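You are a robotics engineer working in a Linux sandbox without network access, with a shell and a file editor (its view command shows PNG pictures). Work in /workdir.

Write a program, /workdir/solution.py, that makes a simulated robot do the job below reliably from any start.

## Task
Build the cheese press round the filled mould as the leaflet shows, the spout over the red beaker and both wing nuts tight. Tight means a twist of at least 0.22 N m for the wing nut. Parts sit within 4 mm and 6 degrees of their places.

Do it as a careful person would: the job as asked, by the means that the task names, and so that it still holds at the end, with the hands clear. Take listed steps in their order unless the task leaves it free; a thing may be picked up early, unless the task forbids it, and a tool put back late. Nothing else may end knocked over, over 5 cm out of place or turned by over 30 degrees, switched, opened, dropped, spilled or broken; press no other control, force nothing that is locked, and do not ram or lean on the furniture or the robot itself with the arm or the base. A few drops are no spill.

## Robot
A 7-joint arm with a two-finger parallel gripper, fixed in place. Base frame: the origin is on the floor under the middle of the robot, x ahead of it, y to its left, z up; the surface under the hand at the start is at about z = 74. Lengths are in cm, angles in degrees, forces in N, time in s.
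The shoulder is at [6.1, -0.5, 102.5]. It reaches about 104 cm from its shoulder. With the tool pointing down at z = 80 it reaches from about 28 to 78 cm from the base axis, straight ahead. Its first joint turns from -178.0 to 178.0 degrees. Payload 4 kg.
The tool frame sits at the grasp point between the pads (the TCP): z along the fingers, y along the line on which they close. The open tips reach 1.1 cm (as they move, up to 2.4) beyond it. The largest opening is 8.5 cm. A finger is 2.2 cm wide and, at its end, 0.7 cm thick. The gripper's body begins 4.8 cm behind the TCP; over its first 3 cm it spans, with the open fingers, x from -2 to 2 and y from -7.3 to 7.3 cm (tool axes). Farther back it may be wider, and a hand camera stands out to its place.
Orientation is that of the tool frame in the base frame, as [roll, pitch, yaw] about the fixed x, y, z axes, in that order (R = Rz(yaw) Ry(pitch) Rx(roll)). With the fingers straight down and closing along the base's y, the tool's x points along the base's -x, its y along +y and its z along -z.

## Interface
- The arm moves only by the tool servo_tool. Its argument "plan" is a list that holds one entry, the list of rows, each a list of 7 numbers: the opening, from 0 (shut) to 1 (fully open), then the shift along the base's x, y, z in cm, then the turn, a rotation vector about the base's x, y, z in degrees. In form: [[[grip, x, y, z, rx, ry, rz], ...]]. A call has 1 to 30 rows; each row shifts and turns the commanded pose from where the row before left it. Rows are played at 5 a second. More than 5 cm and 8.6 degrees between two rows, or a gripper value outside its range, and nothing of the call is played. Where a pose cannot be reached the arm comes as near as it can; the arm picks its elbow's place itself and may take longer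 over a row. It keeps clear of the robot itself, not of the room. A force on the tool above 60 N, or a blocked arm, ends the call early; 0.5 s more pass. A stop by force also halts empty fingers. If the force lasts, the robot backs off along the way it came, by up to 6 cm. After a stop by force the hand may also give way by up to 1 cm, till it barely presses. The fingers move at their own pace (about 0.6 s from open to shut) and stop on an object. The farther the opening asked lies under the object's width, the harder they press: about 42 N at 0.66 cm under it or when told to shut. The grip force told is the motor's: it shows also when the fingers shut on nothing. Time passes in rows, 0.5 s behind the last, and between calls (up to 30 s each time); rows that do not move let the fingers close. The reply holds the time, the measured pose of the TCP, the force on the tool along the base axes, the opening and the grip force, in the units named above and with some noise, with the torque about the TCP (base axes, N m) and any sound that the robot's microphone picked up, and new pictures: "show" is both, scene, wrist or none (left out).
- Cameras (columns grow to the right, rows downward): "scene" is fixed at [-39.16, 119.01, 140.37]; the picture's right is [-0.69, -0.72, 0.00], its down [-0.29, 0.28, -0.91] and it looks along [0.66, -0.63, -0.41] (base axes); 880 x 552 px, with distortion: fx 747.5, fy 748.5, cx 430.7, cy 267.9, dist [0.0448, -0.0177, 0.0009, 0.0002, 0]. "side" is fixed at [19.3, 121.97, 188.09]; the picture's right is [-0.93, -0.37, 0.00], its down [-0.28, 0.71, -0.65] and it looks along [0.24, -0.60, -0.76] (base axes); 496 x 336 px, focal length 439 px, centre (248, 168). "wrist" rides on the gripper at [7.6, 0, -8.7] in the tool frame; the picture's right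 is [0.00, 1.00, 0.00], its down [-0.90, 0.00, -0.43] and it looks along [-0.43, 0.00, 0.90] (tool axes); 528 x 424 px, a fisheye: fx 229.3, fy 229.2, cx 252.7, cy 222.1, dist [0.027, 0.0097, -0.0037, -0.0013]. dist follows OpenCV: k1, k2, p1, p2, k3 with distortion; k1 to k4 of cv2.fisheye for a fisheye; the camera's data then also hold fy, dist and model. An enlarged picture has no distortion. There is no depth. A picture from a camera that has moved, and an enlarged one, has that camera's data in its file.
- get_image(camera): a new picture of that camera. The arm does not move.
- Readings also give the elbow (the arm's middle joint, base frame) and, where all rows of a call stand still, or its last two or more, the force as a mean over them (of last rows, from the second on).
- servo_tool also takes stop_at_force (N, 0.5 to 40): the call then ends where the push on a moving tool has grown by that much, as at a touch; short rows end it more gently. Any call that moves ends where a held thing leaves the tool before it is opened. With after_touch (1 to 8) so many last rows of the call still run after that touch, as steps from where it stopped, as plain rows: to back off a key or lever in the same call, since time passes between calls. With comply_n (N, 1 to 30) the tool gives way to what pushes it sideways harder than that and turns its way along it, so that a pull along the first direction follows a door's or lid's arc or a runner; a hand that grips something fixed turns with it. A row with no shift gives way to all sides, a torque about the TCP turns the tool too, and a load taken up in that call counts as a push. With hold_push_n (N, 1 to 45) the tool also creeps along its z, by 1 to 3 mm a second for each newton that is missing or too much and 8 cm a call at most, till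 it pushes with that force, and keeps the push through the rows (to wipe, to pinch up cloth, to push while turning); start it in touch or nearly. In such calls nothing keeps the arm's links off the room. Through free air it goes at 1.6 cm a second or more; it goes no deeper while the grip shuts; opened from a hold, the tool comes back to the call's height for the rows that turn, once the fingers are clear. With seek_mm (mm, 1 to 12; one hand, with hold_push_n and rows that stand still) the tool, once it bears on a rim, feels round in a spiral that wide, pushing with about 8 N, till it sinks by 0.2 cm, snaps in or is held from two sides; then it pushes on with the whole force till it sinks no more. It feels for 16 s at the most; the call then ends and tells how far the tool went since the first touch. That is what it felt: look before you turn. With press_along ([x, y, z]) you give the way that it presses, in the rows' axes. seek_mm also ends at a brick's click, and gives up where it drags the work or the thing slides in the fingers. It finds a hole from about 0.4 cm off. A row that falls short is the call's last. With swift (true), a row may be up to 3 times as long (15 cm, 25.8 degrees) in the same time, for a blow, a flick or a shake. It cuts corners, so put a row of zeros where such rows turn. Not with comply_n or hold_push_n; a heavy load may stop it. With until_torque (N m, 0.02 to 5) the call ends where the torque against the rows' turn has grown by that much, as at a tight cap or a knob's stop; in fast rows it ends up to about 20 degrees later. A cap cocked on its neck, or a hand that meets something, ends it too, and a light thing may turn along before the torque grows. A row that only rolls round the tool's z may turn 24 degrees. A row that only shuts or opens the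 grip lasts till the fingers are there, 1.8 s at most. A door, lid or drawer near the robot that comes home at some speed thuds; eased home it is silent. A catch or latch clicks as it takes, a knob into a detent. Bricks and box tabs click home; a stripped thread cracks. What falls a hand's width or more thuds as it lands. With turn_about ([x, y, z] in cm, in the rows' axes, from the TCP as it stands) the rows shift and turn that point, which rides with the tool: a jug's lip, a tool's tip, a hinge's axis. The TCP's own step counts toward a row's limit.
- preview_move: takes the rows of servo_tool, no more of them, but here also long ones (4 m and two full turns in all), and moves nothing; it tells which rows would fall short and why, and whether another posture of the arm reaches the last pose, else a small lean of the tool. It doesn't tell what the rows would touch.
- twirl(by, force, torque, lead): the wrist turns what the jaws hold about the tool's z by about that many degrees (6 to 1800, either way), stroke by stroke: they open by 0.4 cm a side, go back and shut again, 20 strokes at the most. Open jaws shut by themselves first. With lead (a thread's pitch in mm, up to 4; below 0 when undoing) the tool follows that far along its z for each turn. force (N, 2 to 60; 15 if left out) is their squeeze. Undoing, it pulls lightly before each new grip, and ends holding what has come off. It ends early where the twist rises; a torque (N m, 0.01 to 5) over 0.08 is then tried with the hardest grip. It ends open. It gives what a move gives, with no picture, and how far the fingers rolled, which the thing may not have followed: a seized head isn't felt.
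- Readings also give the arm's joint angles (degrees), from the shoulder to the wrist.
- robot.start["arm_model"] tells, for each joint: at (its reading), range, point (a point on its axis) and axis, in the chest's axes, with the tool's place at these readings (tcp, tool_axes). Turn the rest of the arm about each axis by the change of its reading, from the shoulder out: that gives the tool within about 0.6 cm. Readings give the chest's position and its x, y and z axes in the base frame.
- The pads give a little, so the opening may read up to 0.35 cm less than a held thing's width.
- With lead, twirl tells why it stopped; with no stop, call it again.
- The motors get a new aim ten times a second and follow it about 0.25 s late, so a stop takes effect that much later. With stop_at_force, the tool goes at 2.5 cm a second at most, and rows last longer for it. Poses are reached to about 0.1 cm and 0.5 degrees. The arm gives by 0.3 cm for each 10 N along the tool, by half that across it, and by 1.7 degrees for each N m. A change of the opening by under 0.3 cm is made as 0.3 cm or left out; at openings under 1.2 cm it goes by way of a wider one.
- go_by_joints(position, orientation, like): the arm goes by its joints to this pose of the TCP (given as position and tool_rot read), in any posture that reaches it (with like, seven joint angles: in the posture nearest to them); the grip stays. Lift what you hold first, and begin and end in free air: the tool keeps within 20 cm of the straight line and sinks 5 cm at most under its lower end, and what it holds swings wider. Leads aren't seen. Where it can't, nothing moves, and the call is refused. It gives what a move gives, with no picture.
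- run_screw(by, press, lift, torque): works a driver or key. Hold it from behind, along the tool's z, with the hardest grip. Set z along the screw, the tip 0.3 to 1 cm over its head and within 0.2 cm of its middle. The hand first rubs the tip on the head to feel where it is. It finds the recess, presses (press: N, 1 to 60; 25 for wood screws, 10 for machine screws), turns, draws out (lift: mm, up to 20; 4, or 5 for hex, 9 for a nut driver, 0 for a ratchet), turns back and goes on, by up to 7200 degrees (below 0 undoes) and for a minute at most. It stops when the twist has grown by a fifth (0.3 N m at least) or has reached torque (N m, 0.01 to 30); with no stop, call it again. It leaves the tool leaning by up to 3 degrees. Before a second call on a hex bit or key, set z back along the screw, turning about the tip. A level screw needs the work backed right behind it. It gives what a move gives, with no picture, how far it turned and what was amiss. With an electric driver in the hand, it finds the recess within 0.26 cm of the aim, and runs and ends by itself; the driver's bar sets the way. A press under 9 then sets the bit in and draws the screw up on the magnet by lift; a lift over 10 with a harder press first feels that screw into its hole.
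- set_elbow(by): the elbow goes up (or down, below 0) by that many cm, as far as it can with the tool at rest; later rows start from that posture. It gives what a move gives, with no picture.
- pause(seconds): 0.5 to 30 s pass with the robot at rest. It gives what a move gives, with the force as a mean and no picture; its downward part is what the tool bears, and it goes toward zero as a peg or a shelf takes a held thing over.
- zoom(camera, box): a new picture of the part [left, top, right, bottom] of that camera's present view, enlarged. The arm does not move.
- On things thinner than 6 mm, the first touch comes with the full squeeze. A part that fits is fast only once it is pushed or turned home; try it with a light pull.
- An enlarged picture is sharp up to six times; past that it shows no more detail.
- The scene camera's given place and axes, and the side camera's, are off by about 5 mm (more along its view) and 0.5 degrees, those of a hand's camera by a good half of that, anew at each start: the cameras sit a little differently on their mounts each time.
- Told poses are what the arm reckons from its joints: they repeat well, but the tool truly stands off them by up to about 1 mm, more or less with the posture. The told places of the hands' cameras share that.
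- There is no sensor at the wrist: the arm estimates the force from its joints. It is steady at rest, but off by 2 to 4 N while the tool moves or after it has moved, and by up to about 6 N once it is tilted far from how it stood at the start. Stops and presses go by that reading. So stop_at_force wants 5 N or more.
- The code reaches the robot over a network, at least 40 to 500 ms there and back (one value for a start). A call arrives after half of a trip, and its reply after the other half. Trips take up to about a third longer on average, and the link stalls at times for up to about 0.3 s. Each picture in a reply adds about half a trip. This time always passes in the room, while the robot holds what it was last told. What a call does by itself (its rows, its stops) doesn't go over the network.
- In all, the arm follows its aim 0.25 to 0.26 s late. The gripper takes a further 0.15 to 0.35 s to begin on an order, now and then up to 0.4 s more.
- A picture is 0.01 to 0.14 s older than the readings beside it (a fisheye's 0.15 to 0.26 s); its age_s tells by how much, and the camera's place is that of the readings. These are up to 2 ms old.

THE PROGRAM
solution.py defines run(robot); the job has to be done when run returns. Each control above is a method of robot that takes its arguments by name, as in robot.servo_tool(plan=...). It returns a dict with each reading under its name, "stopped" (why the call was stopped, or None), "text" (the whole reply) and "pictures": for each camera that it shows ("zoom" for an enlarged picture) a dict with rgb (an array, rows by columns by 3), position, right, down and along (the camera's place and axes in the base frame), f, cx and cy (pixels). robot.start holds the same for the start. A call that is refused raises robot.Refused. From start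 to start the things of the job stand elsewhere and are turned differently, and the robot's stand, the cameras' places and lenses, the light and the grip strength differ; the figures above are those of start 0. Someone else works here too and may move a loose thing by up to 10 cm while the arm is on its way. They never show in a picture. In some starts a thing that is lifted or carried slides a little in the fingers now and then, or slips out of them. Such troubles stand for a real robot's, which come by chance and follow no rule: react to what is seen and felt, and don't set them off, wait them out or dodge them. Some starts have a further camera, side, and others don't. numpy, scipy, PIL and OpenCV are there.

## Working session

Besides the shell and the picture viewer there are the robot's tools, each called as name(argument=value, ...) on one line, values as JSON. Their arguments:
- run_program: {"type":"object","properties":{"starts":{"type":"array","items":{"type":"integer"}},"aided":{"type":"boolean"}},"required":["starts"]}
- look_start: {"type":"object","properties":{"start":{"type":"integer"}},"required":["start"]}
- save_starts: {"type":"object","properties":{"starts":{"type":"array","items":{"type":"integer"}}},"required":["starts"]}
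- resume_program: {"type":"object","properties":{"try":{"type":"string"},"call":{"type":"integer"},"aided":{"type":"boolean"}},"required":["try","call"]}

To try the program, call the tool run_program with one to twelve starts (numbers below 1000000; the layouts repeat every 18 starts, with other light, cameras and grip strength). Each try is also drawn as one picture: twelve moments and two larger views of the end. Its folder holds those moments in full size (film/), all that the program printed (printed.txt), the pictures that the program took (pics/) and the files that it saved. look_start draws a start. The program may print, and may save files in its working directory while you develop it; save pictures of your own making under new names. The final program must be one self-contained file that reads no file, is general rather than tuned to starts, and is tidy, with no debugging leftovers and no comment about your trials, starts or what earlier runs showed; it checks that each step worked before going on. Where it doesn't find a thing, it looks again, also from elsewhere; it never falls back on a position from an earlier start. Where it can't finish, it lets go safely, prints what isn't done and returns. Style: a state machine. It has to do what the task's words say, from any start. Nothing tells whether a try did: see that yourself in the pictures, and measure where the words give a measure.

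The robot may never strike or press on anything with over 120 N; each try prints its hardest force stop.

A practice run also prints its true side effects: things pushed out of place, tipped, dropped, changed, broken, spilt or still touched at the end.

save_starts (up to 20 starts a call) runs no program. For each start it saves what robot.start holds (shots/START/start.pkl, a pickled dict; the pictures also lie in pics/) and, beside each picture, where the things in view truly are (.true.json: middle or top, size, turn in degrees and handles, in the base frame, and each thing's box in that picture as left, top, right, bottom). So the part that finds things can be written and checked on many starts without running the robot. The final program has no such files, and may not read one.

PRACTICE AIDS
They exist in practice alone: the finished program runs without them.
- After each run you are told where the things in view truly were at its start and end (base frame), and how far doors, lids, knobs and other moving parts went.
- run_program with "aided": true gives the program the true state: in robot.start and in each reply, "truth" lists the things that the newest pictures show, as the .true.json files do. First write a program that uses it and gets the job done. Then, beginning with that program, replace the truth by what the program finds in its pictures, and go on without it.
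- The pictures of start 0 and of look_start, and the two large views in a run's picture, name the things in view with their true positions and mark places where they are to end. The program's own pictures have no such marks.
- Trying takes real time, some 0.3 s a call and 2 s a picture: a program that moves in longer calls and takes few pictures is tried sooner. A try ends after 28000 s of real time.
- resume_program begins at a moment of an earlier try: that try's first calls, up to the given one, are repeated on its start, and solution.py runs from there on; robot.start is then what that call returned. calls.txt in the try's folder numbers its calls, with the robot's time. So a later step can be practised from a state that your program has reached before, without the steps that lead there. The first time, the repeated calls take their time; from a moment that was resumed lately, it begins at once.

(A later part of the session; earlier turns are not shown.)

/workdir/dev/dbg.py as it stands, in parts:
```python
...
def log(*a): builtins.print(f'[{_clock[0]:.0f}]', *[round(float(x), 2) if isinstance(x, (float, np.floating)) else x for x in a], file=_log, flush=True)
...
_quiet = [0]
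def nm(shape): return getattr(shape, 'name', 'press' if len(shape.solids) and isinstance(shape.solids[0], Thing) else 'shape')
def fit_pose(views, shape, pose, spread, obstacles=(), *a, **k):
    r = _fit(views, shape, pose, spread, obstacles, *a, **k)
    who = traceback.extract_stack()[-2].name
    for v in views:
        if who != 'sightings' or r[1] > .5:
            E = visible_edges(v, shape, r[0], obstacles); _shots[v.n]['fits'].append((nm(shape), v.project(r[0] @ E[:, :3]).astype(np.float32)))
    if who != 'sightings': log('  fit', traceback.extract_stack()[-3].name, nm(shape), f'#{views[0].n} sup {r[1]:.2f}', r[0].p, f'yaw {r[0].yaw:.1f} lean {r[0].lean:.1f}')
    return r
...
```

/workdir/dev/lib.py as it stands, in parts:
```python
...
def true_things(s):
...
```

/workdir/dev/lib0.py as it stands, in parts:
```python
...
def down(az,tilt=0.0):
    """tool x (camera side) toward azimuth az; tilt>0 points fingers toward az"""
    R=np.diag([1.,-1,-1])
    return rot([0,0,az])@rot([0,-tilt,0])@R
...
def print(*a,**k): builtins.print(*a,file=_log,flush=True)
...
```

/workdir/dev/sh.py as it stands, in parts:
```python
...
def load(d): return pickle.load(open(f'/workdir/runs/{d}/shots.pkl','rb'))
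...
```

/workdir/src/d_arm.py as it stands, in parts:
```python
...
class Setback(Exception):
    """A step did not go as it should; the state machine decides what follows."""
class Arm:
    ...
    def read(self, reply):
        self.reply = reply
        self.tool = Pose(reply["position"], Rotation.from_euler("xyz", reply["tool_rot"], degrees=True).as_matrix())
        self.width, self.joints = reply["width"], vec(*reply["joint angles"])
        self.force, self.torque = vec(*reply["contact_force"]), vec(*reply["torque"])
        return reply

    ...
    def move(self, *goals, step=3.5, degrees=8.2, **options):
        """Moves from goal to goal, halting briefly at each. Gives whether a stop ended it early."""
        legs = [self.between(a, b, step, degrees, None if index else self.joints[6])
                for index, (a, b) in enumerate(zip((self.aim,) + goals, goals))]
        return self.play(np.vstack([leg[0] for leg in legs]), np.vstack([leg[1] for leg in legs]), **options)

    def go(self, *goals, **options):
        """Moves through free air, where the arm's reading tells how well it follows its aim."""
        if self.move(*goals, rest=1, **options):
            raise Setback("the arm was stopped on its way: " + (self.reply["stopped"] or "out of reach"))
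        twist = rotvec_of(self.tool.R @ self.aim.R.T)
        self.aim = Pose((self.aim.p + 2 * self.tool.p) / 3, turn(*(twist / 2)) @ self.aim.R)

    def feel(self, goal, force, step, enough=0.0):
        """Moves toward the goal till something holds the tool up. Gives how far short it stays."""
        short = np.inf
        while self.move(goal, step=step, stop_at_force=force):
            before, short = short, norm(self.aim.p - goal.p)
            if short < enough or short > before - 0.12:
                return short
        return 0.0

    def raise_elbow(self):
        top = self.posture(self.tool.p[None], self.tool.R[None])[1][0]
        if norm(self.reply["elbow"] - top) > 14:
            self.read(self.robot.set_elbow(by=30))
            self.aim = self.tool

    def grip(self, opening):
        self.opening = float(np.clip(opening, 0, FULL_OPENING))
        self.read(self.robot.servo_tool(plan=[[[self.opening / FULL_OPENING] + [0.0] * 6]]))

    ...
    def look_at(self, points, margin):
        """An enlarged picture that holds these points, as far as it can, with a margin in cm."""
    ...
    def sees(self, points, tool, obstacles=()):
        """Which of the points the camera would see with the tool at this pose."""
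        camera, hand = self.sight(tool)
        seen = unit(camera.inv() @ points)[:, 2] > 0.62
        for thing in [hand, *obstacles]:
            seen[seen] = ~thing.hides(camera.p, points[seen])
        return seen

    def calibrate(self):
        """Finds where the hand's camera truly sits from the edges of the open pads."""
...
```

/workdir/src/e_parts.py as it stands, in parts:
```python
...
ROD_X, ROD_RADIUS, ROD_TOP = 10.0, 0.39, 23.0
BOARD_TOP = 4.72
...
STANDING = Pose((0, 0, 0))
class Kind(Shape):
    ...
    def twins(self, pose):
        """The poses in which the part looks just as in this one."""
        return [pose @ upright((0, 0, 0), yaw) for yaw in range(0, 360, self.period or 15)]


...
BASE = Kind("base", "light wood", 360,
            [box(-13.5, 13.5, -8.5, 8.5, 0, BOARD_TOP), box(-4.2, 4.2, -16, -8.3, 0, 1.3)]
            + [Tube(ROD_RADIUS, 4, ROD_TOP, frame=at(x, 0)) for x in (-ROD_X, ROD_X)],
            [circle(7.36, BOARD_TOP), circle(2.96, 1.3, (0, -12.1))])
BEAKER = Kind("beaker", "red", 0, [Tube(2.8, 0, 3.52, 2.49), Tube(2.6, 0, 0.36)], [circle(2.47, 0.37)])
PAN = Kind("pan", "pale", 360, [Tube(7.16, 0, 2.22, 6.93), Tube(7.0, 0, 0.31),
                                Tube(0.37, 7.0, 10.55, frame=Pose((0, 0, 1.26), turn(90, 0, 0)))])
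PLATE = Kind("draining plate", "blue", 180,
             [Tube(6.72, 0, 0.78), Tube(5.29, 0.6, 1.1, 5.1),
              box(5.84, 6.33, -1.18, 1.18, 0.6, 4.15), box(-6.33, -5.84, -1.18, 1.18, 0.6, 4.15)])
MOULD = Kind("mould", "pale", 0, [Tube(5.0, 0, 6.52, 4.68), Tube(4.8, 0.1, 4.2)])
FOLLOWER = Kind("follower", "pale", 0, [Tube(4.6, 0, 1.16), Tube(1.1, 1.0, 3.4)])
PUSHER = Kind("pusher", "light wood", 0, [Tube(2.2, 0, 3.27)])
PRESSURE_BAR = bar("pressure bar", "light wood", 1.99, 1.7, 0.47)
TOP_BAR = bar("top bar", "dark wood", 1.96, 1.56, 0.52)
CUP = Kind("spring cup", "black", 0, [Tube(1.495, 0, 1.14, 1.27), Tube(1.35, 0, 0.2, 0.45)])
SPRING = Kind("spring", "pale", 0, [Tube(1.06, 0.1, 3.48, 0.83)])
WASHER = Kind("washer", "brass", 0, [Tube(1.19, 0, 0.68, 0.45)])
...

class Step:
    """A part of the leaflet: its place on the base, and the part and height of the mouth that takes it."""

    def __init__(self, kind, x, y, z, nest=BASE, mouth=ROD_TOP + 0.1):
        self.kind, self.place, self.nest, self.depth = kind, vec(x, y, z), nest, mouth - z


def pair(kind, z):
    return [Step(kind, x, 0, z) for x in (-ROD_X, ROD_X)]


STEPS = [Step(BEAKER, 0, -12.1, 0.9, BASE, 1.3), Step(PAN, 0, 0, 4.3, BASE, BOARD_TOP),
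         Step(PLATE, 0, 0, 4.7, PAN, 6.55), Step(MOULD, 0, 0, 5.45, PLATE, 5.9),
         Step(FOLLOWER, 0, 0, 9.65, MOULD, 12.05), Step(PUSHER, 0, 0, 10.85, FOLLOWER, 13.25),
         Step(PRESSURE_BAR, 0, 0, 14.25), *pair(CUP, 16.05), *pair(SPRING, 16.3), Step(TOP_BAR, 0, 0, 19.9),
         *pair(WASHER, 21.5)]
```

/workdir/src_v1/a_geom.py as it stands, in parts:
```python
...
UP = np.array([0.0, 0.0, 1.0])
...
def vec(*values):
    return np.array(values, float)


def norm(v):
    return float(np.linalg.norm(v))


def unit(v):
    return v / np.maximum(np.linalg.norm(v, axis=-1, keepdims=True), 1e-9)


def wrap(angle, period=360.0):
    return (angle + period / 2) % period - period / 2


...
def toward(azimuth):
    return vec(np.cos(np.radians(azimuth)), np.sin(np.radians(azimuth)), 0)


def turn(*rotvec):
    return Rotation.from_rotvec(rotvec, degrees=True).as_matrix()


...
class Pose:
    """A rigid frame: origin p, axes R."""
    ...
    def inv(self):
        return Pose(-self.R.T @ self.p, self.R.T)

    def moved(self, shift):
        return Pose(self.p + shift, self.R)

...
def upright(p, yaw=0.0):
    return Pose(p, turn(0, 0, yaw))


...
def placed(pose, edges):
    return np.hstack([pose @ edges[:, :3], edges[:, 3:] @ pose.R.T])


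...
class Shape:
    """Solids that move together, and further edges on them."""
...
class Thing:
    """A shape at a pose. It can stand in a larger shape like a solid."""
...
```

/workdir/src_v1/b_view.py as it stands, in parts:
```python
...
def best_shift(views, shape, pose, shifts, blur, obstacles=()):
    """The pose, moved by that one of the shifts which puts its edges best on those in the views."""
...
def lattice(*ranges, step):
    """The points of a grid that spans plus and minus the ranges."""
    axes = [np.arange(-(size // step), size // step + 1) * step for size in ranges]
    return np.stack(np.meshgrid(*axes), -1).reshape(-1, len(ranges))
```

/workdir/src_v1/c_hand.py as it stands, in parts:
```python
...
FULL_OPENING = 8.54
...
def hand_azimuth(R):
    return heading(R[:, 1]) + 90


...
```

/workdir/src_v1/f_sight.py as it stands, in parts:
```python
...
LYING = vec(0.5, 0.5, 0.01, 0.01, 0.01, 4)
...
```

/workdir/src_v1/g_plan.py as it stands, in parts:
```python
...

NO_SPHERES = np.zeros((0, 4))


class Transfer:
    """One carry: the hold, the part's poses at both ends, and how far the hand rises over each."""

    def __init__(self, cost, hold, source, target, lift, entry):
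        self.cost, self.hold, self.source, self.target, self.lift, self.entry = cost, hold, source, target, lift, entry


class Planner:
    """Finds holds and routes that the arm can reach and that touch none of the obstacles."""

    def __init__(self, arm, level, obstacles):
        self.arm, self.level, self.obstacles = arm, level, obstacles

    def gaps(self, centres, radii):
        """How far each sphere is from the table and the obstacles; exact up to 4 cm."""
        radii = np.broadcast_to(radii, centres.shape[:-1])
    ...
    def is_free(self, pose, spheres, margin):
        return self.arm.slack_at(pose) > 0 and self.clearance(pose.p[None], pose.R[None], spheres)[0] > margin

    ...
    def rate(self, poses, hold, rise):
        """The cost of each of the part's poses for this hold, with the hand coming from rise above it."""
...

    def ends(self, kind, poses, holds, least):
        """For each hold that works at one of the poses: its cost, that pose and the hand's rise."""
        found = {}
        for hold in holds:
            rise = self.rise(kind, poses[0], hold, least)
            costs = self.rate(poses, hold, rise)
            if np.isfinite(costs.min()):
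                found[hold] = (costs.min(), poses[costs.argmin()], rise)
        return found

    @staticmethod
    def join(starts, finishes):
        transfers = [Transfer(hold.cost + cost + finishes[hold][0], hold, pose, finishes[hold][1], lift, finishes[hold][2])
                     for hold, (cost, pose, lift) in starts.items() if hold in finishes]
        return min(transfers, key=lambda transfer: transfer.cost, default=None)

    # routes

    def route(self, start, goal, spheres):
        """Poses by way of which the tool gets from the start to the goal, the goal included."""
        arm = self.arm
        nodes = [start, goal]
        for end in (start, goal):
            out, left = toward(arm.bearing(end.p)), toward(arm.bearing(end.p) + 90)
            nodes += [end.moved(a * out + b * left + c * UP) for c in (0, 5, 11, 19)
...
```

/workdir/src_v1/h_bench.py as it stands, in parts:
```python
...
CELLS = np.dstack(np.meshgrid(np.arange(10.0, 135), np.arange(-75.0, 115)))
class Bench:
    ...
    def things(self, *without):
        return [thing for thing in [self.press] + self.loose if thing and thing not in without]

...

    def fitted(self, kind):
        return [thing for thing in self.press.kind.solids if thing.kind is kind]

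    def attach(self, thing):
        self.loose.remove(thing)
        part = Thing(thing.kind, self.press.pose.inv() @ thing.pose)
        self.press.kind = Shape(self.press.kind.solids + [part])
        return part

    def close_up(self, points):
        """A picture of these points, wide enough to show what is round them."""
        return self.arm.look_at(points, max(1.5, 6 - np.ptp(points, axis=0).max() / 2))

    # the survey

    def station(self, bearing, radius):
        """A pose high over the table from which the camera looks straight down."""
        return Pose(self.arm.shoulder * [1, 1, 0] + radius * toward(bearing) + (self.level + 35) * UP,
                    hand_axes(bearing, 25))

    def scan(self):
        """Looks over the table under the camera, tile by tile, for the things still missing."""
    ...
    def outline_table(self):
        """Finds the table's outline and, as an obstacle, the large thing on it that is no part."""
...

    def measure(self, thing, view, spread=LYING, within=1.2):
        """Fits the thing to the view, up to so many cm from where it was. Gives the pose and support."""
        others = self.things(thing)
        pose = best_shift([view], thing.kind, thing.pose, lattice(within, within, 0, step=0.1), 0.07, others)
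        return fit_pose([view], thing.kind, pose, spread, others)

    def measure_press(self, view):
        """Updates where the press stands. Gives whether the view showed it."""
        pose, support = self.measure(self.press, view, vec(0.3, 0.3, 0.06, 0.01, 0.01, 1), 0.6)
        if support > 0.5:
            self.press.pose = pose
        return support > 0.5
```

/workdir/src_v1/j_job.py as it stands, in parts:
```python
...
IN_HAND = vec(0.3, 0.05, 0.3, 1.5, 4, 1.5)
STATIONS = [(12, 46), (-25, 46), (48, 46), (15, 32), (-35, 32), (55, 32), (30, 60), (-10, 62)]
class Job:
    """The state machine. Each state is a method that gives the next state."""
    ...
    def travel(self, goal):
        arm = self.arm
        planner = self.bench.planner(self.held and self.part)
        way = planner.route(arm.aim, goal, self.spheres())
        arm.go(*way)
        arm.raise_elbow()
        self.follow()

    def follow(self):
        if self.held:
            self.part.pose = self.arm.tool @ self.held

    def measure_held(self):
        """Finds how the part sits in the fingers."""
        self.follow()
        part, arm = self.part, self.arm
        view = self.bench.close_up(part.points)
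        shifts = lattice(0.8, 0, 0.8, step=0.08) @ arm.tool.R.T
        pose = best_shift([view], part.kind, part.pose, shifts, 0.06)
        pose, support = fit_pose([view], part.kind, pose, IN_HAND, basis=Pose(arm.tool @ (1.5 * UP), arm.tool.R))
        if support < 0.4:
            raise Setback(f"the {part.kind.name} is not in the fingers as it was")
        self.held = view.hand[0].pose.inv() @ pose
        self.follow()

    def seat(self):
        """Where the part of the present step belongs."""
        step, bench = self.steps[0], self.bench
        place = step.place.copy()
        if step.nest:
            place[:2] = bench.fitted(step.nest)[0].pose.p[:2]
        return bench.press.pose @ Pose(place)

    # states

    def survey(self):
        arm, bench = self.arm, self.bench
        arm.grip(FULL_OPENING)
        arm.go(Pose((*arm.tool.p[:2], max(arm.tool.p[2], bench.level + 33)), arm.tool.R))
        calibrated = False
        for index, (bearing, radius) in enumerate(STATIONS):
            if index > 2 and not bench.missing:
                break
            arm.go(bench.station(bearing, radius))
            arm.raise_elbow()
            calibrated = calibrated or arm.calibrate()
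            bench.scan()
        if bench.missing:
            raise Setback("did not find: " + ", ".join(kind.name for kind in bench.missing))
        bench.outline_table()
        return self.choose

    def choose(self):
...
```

```bash
cd /workdir; python3 - <<'E'
p='src/e_parts.py'; s=open(p).read()
a=s.index('class Step:')
s=s[:a]+'''class Step:
    """A part of the leaflet: its place on the base, and the height of the mouth that takes it."""

    def __init__(self, kind, x, y, z, mouth=ROD_TOP + 0.1):
        self.kind, self.place, self.depth = kind, vec(x, y, z), mouth - z


def pair(kind, z):
    return [Step(kind, x, 0, z) for x in (-ROD_X, ROD_X)]


STEPS = [Step(BEAKER, 0, -12.1, 0.9, 1.3), Step(PAN, 0, 0, 4.3, BOARD_TOP), Step(PLATE, 0, 0, 4.7, 6.55),
         Step(MOULD, 0, 0, 5.45, 5.9), Step(FOLLOWER, 0, 0, 9.65, 12.05), Step(PUSHER, 0, 0, 10.85, 13.2),
         Step(PRESSURE_BAR, 0, 0, 14.25), *pair(CUP, 16.05), *pair(SPRING, 16.3), Step(TOP_BAR, 0, 0, 19.9),
         *pair(WASHER, 21.5)]


'''
open(p,'w').write(s)

p='src/d_arm.py'; s=open(p).read()
s=s.replace('''    def feel(self''','''    def settle(self, goal):
        """Goes to a near goal and corrects till the tool reads as being there."""
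        for _ in range(3):
            self.go(goal, step=1.2)
            if norm(self.tool.p - goal.p) < 0.025:
                break

    def feel(self''')
open(p,'w').write(s)

p='src/g_plan.py'; s=open(p).read()
a=s.index('class Transfer'); b=s.index('class Planner')
s=s[:a]+'''class Transfer:
    """One carry: the hold, the part's poses at both ends, and how far the hand rises over each."""

    def __init__(self, hold, start, finish):
        self.hold, self.cost, self.final = hold, hold.cost + start[0] + finish[0], True
        (self.source, self.lift), (self.target, self.entry) = start[1:], finish[1:]


def cheapest(transfers):
    return min(filter(None, transfers), key=lambda transfer: transfer.cost, default=None)


'''+s[b:]
s=s.replace('NO_SPHERES = np.zeros((0, 4))\n\n\n','')
a=s.index('    def ends('); b=s.index('    # routes')
s=s[:a]+'''    def ends(self, kind, pose, holds, least):
        """For each hold that works on the part at this pose: its cost, the pose's best twin and the hand's rise."""
        poses, found = kind.twins(pose), {}
        for hold in holds:
            rise = self.rise(kind, pose, hold, least)
            costs = self.rate(poses, hold, rise)
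            if np.isfinite(costs.min()):
                found[hold] = (costs.min(), poses[costs.argmin()], rise)
        return found

    @staticmethod
    def join(starts, finishes):
        return cheapest(Transfer(hold, start, finishes[hold]) for hold, start in starts.items() if hold in finishes)

    def transfer(self, part, seat, depth, spots):
        """The best way to take the part toward its seat: at once, or to one of the spots for a new hold."""
        kind = part.kind
        starts = self.ends(kind, part.pose, kind.holds, LIFT)
        finishes = self.ends(kind, seat, kind.holds, depth + 1.2)
        best = self.join(starts, finishes)
        for spot in spots:
            if best and best.cost < REGRASP_COST + 1:
                break
            first = self.join(starts, self.ends(kind, spot, starts, LIFT))
            second = first and self.join(self.ends(kind, spot, finishes, LIFT), finishes)
            if second:
                first.cost, first.final = first.cost + second.cost + REGRASP_COST, False
                best = cheapest([best, first])
        return best

'''+s[b:]
s=s.replace('class Transfer:','LIFT = 4.0\nREGRASP_COST = 8.0\n\n\nclass Transfer:')
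open(p,'w').write(s)

p='src/h_bench.py'; s=open(p).read()
a=s.index('    def fitted('); b=s.index('    # the survey')
s=s[:a]+'''    def attach(self, thing, pose):
        """Makes a loose thing a part of the press."""
        self.loose.remove(thing)
        self.press.kind = Shape(self.press.kind.solids + [Thing(thing.kind, self.press.pose.inv() @ pose)])

    def mouth(self, step, eye):
        """The edges that the eye sees round the opening which takes the step's part."""
        edges = self.press.edges(eye)
        offsets = edges[:, :3] - self.press.pose @ (step.place + step.depth * UP)
        return edges[(offsets[:, 2] > -1.3) & (offsets[:, 2] < 0.3)
                     & (np.hypot(*offsets[:, :2].T) < max(5.3, step.kind.radius + 0.8))]

    def spots(self, part):
        """Poses on the open table, within easy reach, where the part could be set down."""
        kind, planner = part.kind, self.planner(part)
        inside = cv2.distanceTransform(self.top, cv2.DIST_L2, 3)
        points = np.dstack([CELLS, np.full(inside.shape, self.level)])[::2, ::2][inside[::2, ::2] > min(kind.radius, 8) + 3]
        room = np.min([thing.distance(points + 0.5 * UP) for thing in planner.obstacles], axis=0)
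        merits = (np.minimum(room, kind.radius + 9) - 0.02 * np.linalg.norm(points - part.pose.p, axis=1)
                  - 0.5 * np.maximum(0, abs(np.linalg.norm((points - self.arm.shoulder)[:, :2], axis=1) - 48) - 6))
        for _ in range(4):
            point = points[merits.argmax()]
            merits[np.linalg.norm(points - point, axis=1) < 8] = -np.inf
            for yaw in range(0, kind.period or 1, 30):
                pose = upright(point, yaw)
                outline = pose @ kind.points
                columns, rows = np.clip(np.round(outline[:, :2] - CELLS[0, 0]).astype(int), 0, np.flip(inside.shape) - 1).T
                if inside[rows, columns].min() > 1 and min(thing.distance(outline).min() for thing in planner.obstacles) > 1.5:
                    yield pose

    def close_up(self, points):
        """A picture of these points, wide enough to show what is round them."""
        return self.arm.look_at(points, max(1.5, 6 - np.ptp(points, axis=0).max() / 2))

'''+s[b:]
a=s.index('    def measure(')
s=s[:a]+'''    def measure(self, thing, view, spread=LYING, within=1.2):
        """Fits the thing to the view, up to so many cm from where it was. Gives the pose and support."""
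        others = self.things(thing)
        pose = best_shift([view], thing.kind, thing.pose, lattice(within, within, 0, step=0.1), 0.07, others)
        return fit_pose([view], thing.kind, pose, spread, others)

    def measure_seat(self, step):
        """Finds the press in a wide picture, then moves it so that the step's mouth fits a close one."""
        arm, press = self.arm, self.press
        points = press.points[arm.sees(press.points, arm.tool, self.things(press))]
        pose, support = self.measure(press, self.close_up(points), vec(0.3, 0.3, 0.06, 0.01, 0.01, 1), 0.8)
        if support < 0.45:
            raise Setback("the press is not where it was")
        press.pose = pose
        edges = self.mouth(step, (arm.tool @ arm.mount).p)
        edges = edges[arm.sees(edges[:, :3], arm.tool, self.things(press))]
        if len(edges) >= 15:
            mouth = Shape([], [placed(pose.inv(), edges)])
            pose, support = fit_pose([arm.look_at(edges[:, :3], 1.5)], mouth, pose, vec(0.2, 0.2, 0.01, 0.01, 0.01, 0.01),
                                     self.things(press))
            if support > 0.4:
                press.pose = pose


'''
open(p,'w').write(s)

p='src/j_job.py'; s=open(p).read()
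a=s.index('    def measure_held(')
s=s[:a]+'''    def measure_held(self):
        """Finds how the part sits in the fingers."""
        self.follow()
        part, arm = self.part, self.arm
        view = self.bench.close_up(part.points[arm.sees(part.points, arm.tool)])
        basis = Pose(arm.tool @ (1.5 * UP), arm.tool.R)
        pose, support = fit_pose([view], part.kind, part.pose, IN_HAND, basis=basis, reaches=(0.15, 0.08, 0.06))
        slid = best_shift([view], part.kind, part.pose, lattice(1.2, 0, 1.2, step=0.08) @ arm.tool.R.T, 0.06)
        slid, slid_support = fit_pose([view], part.kind, slid, IN_HAND, basis=basis)
        if slid_support > support + 0.1:
            pose, support = slid, slid_support
        if support < 0.4:
            raise Setback(f"the {part.kind.name} is not in the fingers as it was")
        self.held = view.hand[0].pose.inv() @ pose
        self.follow()

    def seat(self):
        """Where the part in the hand belongs, turned as it was planned."""
        press, period = self.bench.press, self.part.kind.period
        yaw = wrap(self.transfer.target.yaw - press.pose.yaw)
        return press.pose @ upright(self.steps[0].place, period * round(yaw / period) if period else yaw)

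    def vantage(self):
        """A tool pose near the seat from which the camera sees the mouth past the part in the hand."""
        arm, bench, step = self.arm, self.bench, self.steps[0]
        above = (self.seat() @ self.held.inv()).moved((step.depth + 1.2) * UP)
        planner, spheres, options = bench.planner(self.part), self.spheres(), []
        for offset in (distance * toward(hand_azimuth(above.R) + angle) + height * UP for angle in range(0, 360, 45)
                       for distance in (2, 2.7, 3.6, 5, 7.5) for height in (0, 3, 7)):
            tool = above.moved(offset)
            if planner.is_free(tool, spheres, 0.8):
                eye = (tool @ arm.mount).p
                points = bench.mouth(step, eye)[:, :3]
                seen = np.all([arm.sees(points + 0.45 * toward(angle), tool, [Thing(step.kind, tool @ self.held)])
                               for angle in range(0, 360, 90)], axis=0)
                options.append((-unit(points[seen] - eye)[:, 2].sum(), norm(offset), tool))
        most = max((option[0] for option in options), default=0)
        return max(options, key=lambda option: min(option[0] / most, 0.9) - 0.05 * option[1])[2] if most else above

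    # states

    def survey(self):
        arm, bench = self.arm, self.bench
        arm.grip(FULL_OPENING)
        arm.go(Pose((*arm.tool.p[:2], max(arm.tool.p[2], bench.level + 33)), arm.tool.R))
        calibrated = False
        for index, (bearing, radius) in enumerate(STATIONS):
            if index > 2 and not bench.missing:
                break
            arm.go(bench.station(bearing, radius))
            arm.raise_elbow()
            calibrated = calibrated or arm.calibrate()
            bench.scan()
        if bench.missing:
            raise Setback("did not find: " + ", ".join(kind.name for kind in bench.missing))
        bench.outline_table()
        return self.choose

    def choose(self):
        if not self.steps:
            return None
        step, bench = self.steps[0], self.bench
        seat = bench.press.pose @ Pose(step.place)
        options = {bench.planner(part).transfer(part, seat, step.depth, bench.spots(part)): part
                   for part in bench.loose if part.kind is step.kind}
        self.transfer = cheapest(options)
        if not self.transfer:
            raise Setback(f"found no way to carry the {step.kind.name}")
        self.part = options[self.transfer]
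        return self.approach

    def approach(self):
        arm, bench, part, transfer = self.arm, self.bench, self.part, self.transfer
        part.pose = transfer.source
        arm.grip(transfer.hold.opening)
        self.travel((part.pose @ transfer.hold.tool).moved(transfer.lift * UP))
        pose, support = bench.measure(part, bench.close_up(part.points))
        if support < 0.5:
            raise Setback(f"the {part.kind.name} is not where it was")
        part.pose = pose
        return self.grasp

    def grasp(self):
        arm, part, transfer = self.arm, self.part, self.transfer
        hold = transfer.hold
        grasp = part.pose @ hold.tool
        arm.settle(grasp.moved(transfer.lift * UP))
        if arm.feel(grasp, 9, 0.5, enough=0.2) > 0.25:
            raise Setback(f"the fingers met something over the {part.kind.name}")
        arm.grip(hold.width - 1.0)
        if abs(arm.width - hold.width) > 0.4 or arm.width < 0.15:
            raise Setback(f"the fingers missed the {part.kind.name}")
        self.held = arm.tool.inv() @ part.pose
        arm.go(arm.aim.moved(transfer.lift * UP), step=1.2)
        self.measure_held()
        return self.carry if transfer.final else self.set_down

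    def set_down(self):
        arm, transfer = self.arm, self.transfer
        self.travel((transfer.target @ self.held.inv()).moved(transfer.entry * UP))
        self.measure_held()
        goal = transfer.target @ self.held.inv()
        arm.go(goal.moved(0.8 * UP), step=1.2)
        arm.feel(goal.moved(-0.3 * UP), 6, 0.15, enough=0.5)
        self.let_go()
        self.part.pose = transfer.target
        return self.choose

    def carry(self):
        self.travel(self.vantage())
        self.measure_held()
        self.bench.measure_seat(self.steps[0])
        return self.insert

    def insert(self):
        arm, step = self.arm, self.steps[0]
        goal = self.seat() @ self.held.inv()
        above = goal.moved((step.depth + 1.2) * UP)
        self.travel(above)
        arm.settle(goal.moved((step.depth + 0.35) * UP))
        if not arm.feel(goal.moved(max(step.depth - 0.7, 0.3) * UP), 5, 0.1):
            arm.feel(goal.moved(-0.5 * UP), 6, 0.25, enough=0.7)
        self.follow()
        if self.part.pose.p[2] < self.seat().p[2] + 0.3:
            return self.release
        arm.move(above, step=0.5)
        raise Setback(f"the {step.kind.name} does not go into its place")

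    def let_go(self):
        self.arm.grip(self.transfer.hold.opening)
        self.held = None
        self.arm.go(self.arm.aim.moved(self.transfer.entry * UP), step=1.2)

    def release(self):
        bench, part = self.bench, self.part
        seat = part.pose = self.seat()
        self.let_go()
        bench.measure(part, bench.close_up(part.points), vec(0.3, 0.3, 0.1, 0.5, 0.5, 3), 0.6)
        bench.attach(part, seat)
        self.steps.pop(0)
        return self.choose


def run(robot):
    Job(robot).run()
'''
open(p,'w').write(s)
E
cat > dev/e4.py <<'E'
# learn heights: push deeper, shift later steps
def insert(self):
    arm, step = self.arm, self.steps[0]
    goal = self.seat() @ self.held.inv()
    above = goal.moved((step.depth + 1.2) * UP)
    self.travel(above)
    arm.settle(goal.moved((step.depth + 0.35) * UP))
    if not arm.feel(goal.moved(max(step.depth - 0.7, 0.3) * UP), 5, 0.1):
        arm.feel(goal.moved(-1.5 * UP), 6, 0.25, enough=2.7)
    self.follow()
    dz = self.part.pose.p[2] - self.seat().p[2]
    log('  HEIGHT', step.kind.name, step.place[2] + dz, 'dz', dz)
    if dz < max(.3, step.depth - .7):
        if step.kind in (PUSHER, PRESSURE_BAR, TOP_BAR) or (step.kind is SPRING and step.place[0] < 0):
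            for s in self.steps:
                if s.kind is not SPRING or step.kind is not CUP: s.place[2] += dz; s.depth -= dz
        return self.release
    arm.move(above, step=0.5)
    self.n = getattr(self, 'n', 0) + 1
    log('  BLOCKED')
    if self.n > 5: raise Setback('blocked')
    return self.carry
Job.insert = insert
E
sed -i "s/'press' if len(shape.solids) and isinstance(shape.solids\[0\], Thing) else 'shape'/'press' if len(shape.solids) else 'mouth'/" dev/dbg.py
./build.sh dev/e4.py; cat > dev/t2.py <<'E'
exec(open('/workdir/dev/lib.py').read())
import time
class R: pass
def offline(s):
    r=R(); r.start=pickle.load(open(f'/workdir/shots/{s}/start.pkl','rb')); j=Job(r); b=j.bench
    TT=[Thing(k,p) for k,p in true_things(s)]; B=[t for t in TT if t.kind is BASE][0]
    b.press=Thing(Shape([Thing(BASE,STANDING)]),B.pose); b.loose=[t for t in TT if t is not B]
    P=np.vstack([t.points[:,:2] for t in TT]); b.top=cv2.dilate(cv2.fillConvexPoly(np.zeros(b.bare.shape,np.uint8),cv2.convexHull(np.round(P-CELLS[0,0]).astype(np.int32)),1),np.ones((5,5)))
    return j
if __name__=='__main__':
  for s in map(int,sys.argv[1:]):
    j=offline(s); b,arm=j.bench,j.arm; out=[]; t0=time.time(); n=0
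    while j.steps:
        k=j.steps[0].kind
        if not any(t.kind is k for t in b.loose): j.steps.pop(0); continue
        try: j.choose()
        except Setback: out.append(k.name+' X'); j.steps.pop(0); continue
        t=j.transfer; tl=t.hold.tool; tilt=np.degrees(np.arcsin(tl.R[2,0])); j.held=tl.inv(); arm.width=t.hold.width
        tag=f'{k.name[:3]}{k.name[-1]} {t.cost:.1f}/{tilt:.0f}'
        if not t.final:
            n+=1; out.append(tag+' VIA'); j.part.pose=t.target
            if n>2: j.steps.pop(0)
            continue
        n=0; v=j.vantage(); ab=(j.seat()@tl).moved((j.steps[0].depth+1.2)*UP); d=turn(0,0,-hand_azimuth(ab.R))@(v.p-ab.p)
        out.append(tag+' v%.0f,%.0f,%.0f'%tuple(d)); b.attach(j.part,j.seat()); j.steps.pop(0)
    print(s,f'{time.time()-t0:.0f}s',' | '.join(out),flush=True)
E
python3 dev/t2.py 13 10 & python3 dev/t2.py 11 2; wait
```

```text
11 16s bear 5.0/60 v-5,0,0 | pann 1.1/26 v-2,0,0 | draining plate X | moud 0.0/2 v0,0,0 | folr 0.0/18 v-5,0,0 | pusr 0.0/18 v-5,0,0 | prer 2.6/18 v-0,4,0 | sprp 0.0/34 v3,-0,0 | sprp 0.0/34 v3,-0,0 | sprg 0.0/34 v-2,0,0 | sprg 0.2/26 v-2,-0,0 | topr 1.5/34 v-0,4,0 | wasr 0.0/26 v-2,0,0 | wasr 0.0/26 v-2,-0,0
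13 21s bear 0.1/26 v-5,5,3 | pann 0.6/18 v-3,3,0 | drae 3.9/-22 v0,4,0 | moud 0.0/2 v-2,-2,3 | folr 0.0/18 v-5,0,0 | pusr 0.0/18 v-5,0,0 | prer 1.9/10 v0,-4,0 | sprp 0.1/34 v3,-0,0 | sprp 1.7/18 v-2,-0,0 | sprg 0.0/34 v-2,-0,0 | sprg 0.4/26 v-2,-0,0 | topr 0.5/10 v0,4,0 | wasr 0.1/34 v-2,-0,0 | wasr 0.1/26 v-2,-0,0
2 21s bear 3.0/42 v-5,-5,0 | pann 1.4/26 v-2,0,0 | drae 6.6/50 v-5,0,0 | moud 0.0/2 v-2,2,3 | folr 0.2/26 v-4,-4,0 | pusr 0.2/26 v-4,-4,0 | prer 2.0/10 v0,4,0 | sprp 0.1/34 v-3,0,0 | sprp 0.2/26 v-3,0,0 | sprg 0.0/34 v-2,-0,0 | sprg 1.2/18 v-2,0,0 | topr 0.0/18 v0,4,0 | wasr 0.0/26 v-2,-0,0 | wasr 0.7/18 v-2,0,0
10 22s bear 1.5/42 v-5,5,0 | pann 0.6/18 v-3,3,0 | drae 4.3/-22 v-0,4,0 | moud 0.0/2 v-2,-2,3 | folr 0.0/18 v-5,0,0 | pusr 0.1/26 v-5,0,3 | prer 7.1/2 v0,7,7 | sprp 0.1/34 v3,0,0 | sprp 0.4/26 v-3,0,0 | sprg 0.0/34 v-2,-0,0 | sprg 0.0/34 v-2,-0,0 | topr 0.5/10 v0,4,0 | wasr 0.0/26 v-2,-0,0 | wasr 0.4/18 v-2,-0,0
```

run_program(starts=[13,2,4,7])

```text
start 13: the program ran to its end; ended at 462 s after 314 calls; force stops 0; side effects: cp cup0 is still touched; picture: runs/010_start13/film.png
truly, at the start (base frame, cm): cheese press base middle [60.6, 14.9, 85.6], turned -92.0 degrees; whey beaker middle [61.5, 57.8, 75.8], turned 20.0 degrees; whey pan middle [62.5, 41.9, 75.1], turned -99.0 degrees; draining plate middle [44.2, 62.9, 76.1], turned -72.0 degrees; filled cheese mould middle [43.2, 45.3, 77.3], turned -110.0 degrees; cheese follower middle [73.7, -32.2, 75.8], turned -170.0 degrees; pusher block middle [41.9, 16.1, 75.7], turned -169.0 degrees; pressure bar middle [58.0, -3.7, 74.9], turned 1.0 degrees; top bar middle [50.1, -12.0, 74.8], turned -5.0 degrees; gauge rod middle [54.2, -21.1, 79.4], turned -93.0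 degrees; spring cup middle [39.0, 4.4, 74.6], turned -92.0 degrees; press spring middle [64.2, -23.7, 75.8], turned 165.0 degrees; thick washer middle [39.7, -20.2, 74.4], turned -10.0 degrees; spring cup middle [77.3, -5.0, 74.6], turned -159.0 degrees; press spring middle [54.6, -32.8, 75.8], turned 68.0 degrees; thick washer middle [48.1, -37.5, 74.4], turned 10.0 degrees
truly, at the end (base frame, cm): cheese press base middle [60.6, 14.8, 85.6], turned -92.0 degrees; whey beaker middle [52.2, 15.0, 76.7], turned -15.0 degrees; whey pan middle [62.7, 14.7, 79.4], turned -91.0 degrees; draining plate middle [64.5, 14.6, 80.8], turned 89.0 degrees; filled cheese mould middle [64.5, 14.4, 82.7], turned -139.0 degrees; cheese follower middle [64.5, 14.3, 85.4], turned -134.0 degrees; pusher block middle [64.5, 14.3, 86.5], turned -175.0 degrees; pressure bar middle [64.4, 14.6, 89.1], turned 88.0 degrees; top bar middle [50.1, -12.0, 74.8], turned -5.0 degrees; gauge rod middle [54.2, -21.1, 79.4], turned -93.0 degrees; spring cup middle [64.0, 3.7, 99.0], turned -19.0 degrees; press spring middle [64.2, -23.7, 75.8], turned 165.0 degrees; thick washer middle [39.7, -20.2, 74.4], turned -10.0 degrees; spring cup middle [64.6, 24.7, 90.6], turned -139.0 degrees; press spring middle [54.6, -32.8, 75.8], turned 68.0 degrees; thick washer middle [48.1, -37.5, 74.4], turned 10.0 degrees

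start 2: the program ran to its end; ended at 170 s after 131 calls; force stops 0; side effects: none; picture: runs/010_start2/film.png
truly, at the start (base frame, cm): cheese press base middle [68.6, 19.6, 85.6], turned -173.0 degrees; whey beaker middle [67.9, 67.8, 75.8], turned 55.0 degrees; whey pan middle [72.5, 50.1, 75.1], turned -64.0 degrees; draining plate middle [48.8, 64.2, 76.1], turned -135.0 degrees; filled cheese mould middle [49.9, 43.3, 77.3], turned -32.0 degrees; cheese follower middle [88.3, -12.4, 75.8], turned 0.0 degrees; pusher block middle [48.1, 6.9, 75.7], turned 90.0 degrees; pressure bar middle [59.8, 0.4, 74.9], turned 0.0 degrees; top bar middle [59.0, -5.5, 74.8], turned -1.0 degrees; gauge rod middle [58.5, -17.8, 79.4], turned -93.0 degrees; spring cup middle [72.8, -29.2, 74.6], turned 165.0 degrees; press spring middle [41.1, -5.0, 75.8], turned -86.0 degrees; thick washer middle [57.5, -11.6, 74.4], turned -42.0 degrees; spring cup middle [77.2, -12.7, 74.6], turned 158.0 degrees; press spring middle [48.3, -13.3, 75.8], turned -48.0 degrees; thick washer middle [50.2, -21.3, 74.4], turned 138.0 degrees
truly, at the end (base frame, cm): cheese press base middle [68.6, 19.6, 85.6], turned -173.0 degrees; whey beaker middle [67.5, 27.9, 76.7], turned -60.0 degrees; whey pan middle [68.7, 17.6, 79.4], turned -173.0 degrees; draining plate middle [68.9, 15.6, 80.8], turned -173.0 degrees; filled cheese mould middle [68.9, 15.6, 82.7], turned -59.0 degrees; cheese follower middle [88.3, -12.4, 75.8], turned 0.0 degrees; pusher block middle [48.1, 6.9, 75.7], turned 90.0 degrees; pressure bar middle [59.8, 0.4, 74.9], turned 0.0 degrees; top bar middle [59.0, -5.5, 74.8], turned -1.0 degrees; gauge rod middle [58.5, -17.8, 79.4],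 turned -93.0 degrees; spring cup middle [72.8, -29.2, 74.6], turned 165.0 degrees; press spring middle [41.1, -5.0, 75.8], turned -86.0 degrees; thick washer middle [57.5, -11.6, 74.4], turned -42.0 degrees; spring cup middle [77.2, -12.7, 74.6], turned 158.0 degrees; press spring middle [48.3, -13.3, 75.8], turned -48.0 degrees; thick washer middle [50.2, -21.3, 74.4], turned 138.0 degrees

start 4: the program ran to its end; ended at 232 s after 184 calls; force stops 0; side effects: cp bar is still touched; picture: runs/010_start4/film.png
truly, at the start (base frame, cm): cheese press base middle [58.7, 24.5, 85.6], turned -88.0 degrees; whey beaker middle [67.4, 71.5, 75.8], turned 54.0 degrees; whey pan middle [68.1, 53.4, 75.1], turned 132.0 degrees; draining plate middle [45.5, 69.2, 76.1], turned 40.0 degrees; filled cheese mould middle [43.1, 49.5, 77.3], turned -87.0 degrees; cheese follower middle [71.8, -17.4, 75.8], turned 171.0 degrees; pusher block middle [40.6, 24.3, 75.7], turned -121.0 degrees; pressure bar middle [56.1, 6.6, 74.9], turned 1.0 degrees; top bar middle [62.2, -1.9, 74.8], turned -4.0 degrees; gauge rod middle [53.4, -14.3, 79.4], turned -77.0 degrees; spring cup middle [38.1, -13.9, 74.6], turned 160.0 degrees; press spring middle [63.6, -8.1, 75.8], turned -50.0 degrees; thick washer middle [48.1, -26.1, 74.4], turned 155.0 degrees; spring cup middle [62.6, -29.2, 74.6], turned -167.0 degrees; press spring middle [41.2, -22.8, 75.8], turned 147.0 degrees; thick washer middle [37.2, 12.1, 74.4], turned 71.0 degrees
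truly, at the end (base frame, cm): cheese press base middle [58.7, 24.5, 85.6], turned -88.0 degrees; whey beaker middle [50.3, 24.2, 76.7], turned 13.0 degrees; whey pan middle [60.7, 24.7, 79.4], turned -87.0 degrees; draining plate middle [62.3, 24.8, 80.8], turned -86.0 degrees; filled cheese mould middle [62.3, 24.8, 82.7], turned -109.0 degrees; cheese follower middle [62.2, 24.8, 85.4], turned -159.0 degrees; pusher block middle [62.1, 24.7, 86.5], turned -138.0 degrees; pressure bar middle [52.0, 15.4, 100.0], turned 70.0 degrees; top bar middle [62.2, -1.9, 74.8], turned -4.0 degrees; gauge rod middle [53.4, -14.3, 79.4], turned -77.0 degrees; spring cup middle [38.1, -13.9, 74.6], turned 160.0 degrees; press spring middle [63.6, -8.1, 75.8], turned -50.0 degrees; thick washer middle [48.1, -26.1, 74.4], turned 155.0 degrees; spring cup middle [62.6, -29.2, 74.6], turned -167.0 degrees; press spring middle [41.2, -22.8, 75.8], turned 147.0 degrees; thick washer middle [37.2, 12.1, 74.4], turned 71.0 degrees

start 7: the program ran to its end; ended at 221 s after 132 calls; force stops 0; side effects: none; picture: runs/010_start7/film.png
truly, at the start (base frame, cm): cheese press base middle [62.9, 19.5, 85.6], turned -92.0 degrees; whey beaker middle [70.8, 59.9, 75.8], turned 3.0 degrees; whey pan middle [65.4, 43.8, 75.1], turned -90.0 degrees; draining plate middle [54.5, 66.6, 76.1], turned 71.0 degrees; filled cheese mould middle [47.8, 44.2, 77.3], turned 52.0 degrees; cheese follower middle [71.7, -25.1, 75.8], turned -63.0 degrees; pusher block middle [45.1, 27.9, 75.7], turned 118.0 degrees; pressure bar middle [59.9, -0.3, 74.9], turned 1.0 degrees; top bar middle [62.0, -7.7, 74.8], turned 2.0 degrees; gauge rod middle [59.3, -16.1, 79.4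], turned -113.0 degrees; spring cup middle [41.4, 1.1, 74.6], turned 39.0 degrees; press spring middle [44.4, -12.9, 75.8], turned -43.0 degrees; thick washer middle [52.6, -15.9, 74.4], turned -78.0 degrees; spring cup middle [84.8, 2.9, 74.6], turned 38.0 degrees; press spring middle [50.4, -27.7, 75.8], turned -152.0 degrees; thick washer middle [39.3, -18.2, 74.4], turned 166.0 degrees
truly, at the end (base frame, cm): cheese press base middle [62.9, 19.5, 85.6], turned -92.0 degrees; whey beaker middle [54.4, 19.8, 76.7], turned -35.0 degrees; whey pan middle [64.9, 19.3, 79.4], turned -93.0 degrees; draining plate middle [66.4, 19.3, 80.8], turned 87.0 degrees; filled cheese mould middle [66.3, 19.3, 82.7], turned 37.0 degrees; cheese follower middle [71.7, -25.1, 75.8], turned -63.0 degrees; pusher block middle [45.1, 27.9, 75.7], turned 118.0 degrees; pressure bar middle [59.9, -0.3, 74.9], turned 1.0 degrees; top bar middle [62.0, -7.7, 74.8], turned 2.0 degrees; gauge rod middle [59.3, -16.1, 79.4], turned -113.0 degrees; spring cup middle [41.4, 1.1, 74.6], turned 39.0 degrees; press spring middle [44.4, -12.9, 75.8], turned -43.0 degrees; thick washer middle [52.6, -15.9, 74.4], turned -78.0 degrees; spring cup middle [84.8, 2.9, 74.6], turned 38.0 degrees; press spring middle [50.4, -27.7, 75.8], turned -152.0 degrees; thick washer middle [39.3, -18.2, 74.4], turned 166.0 degrees
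```

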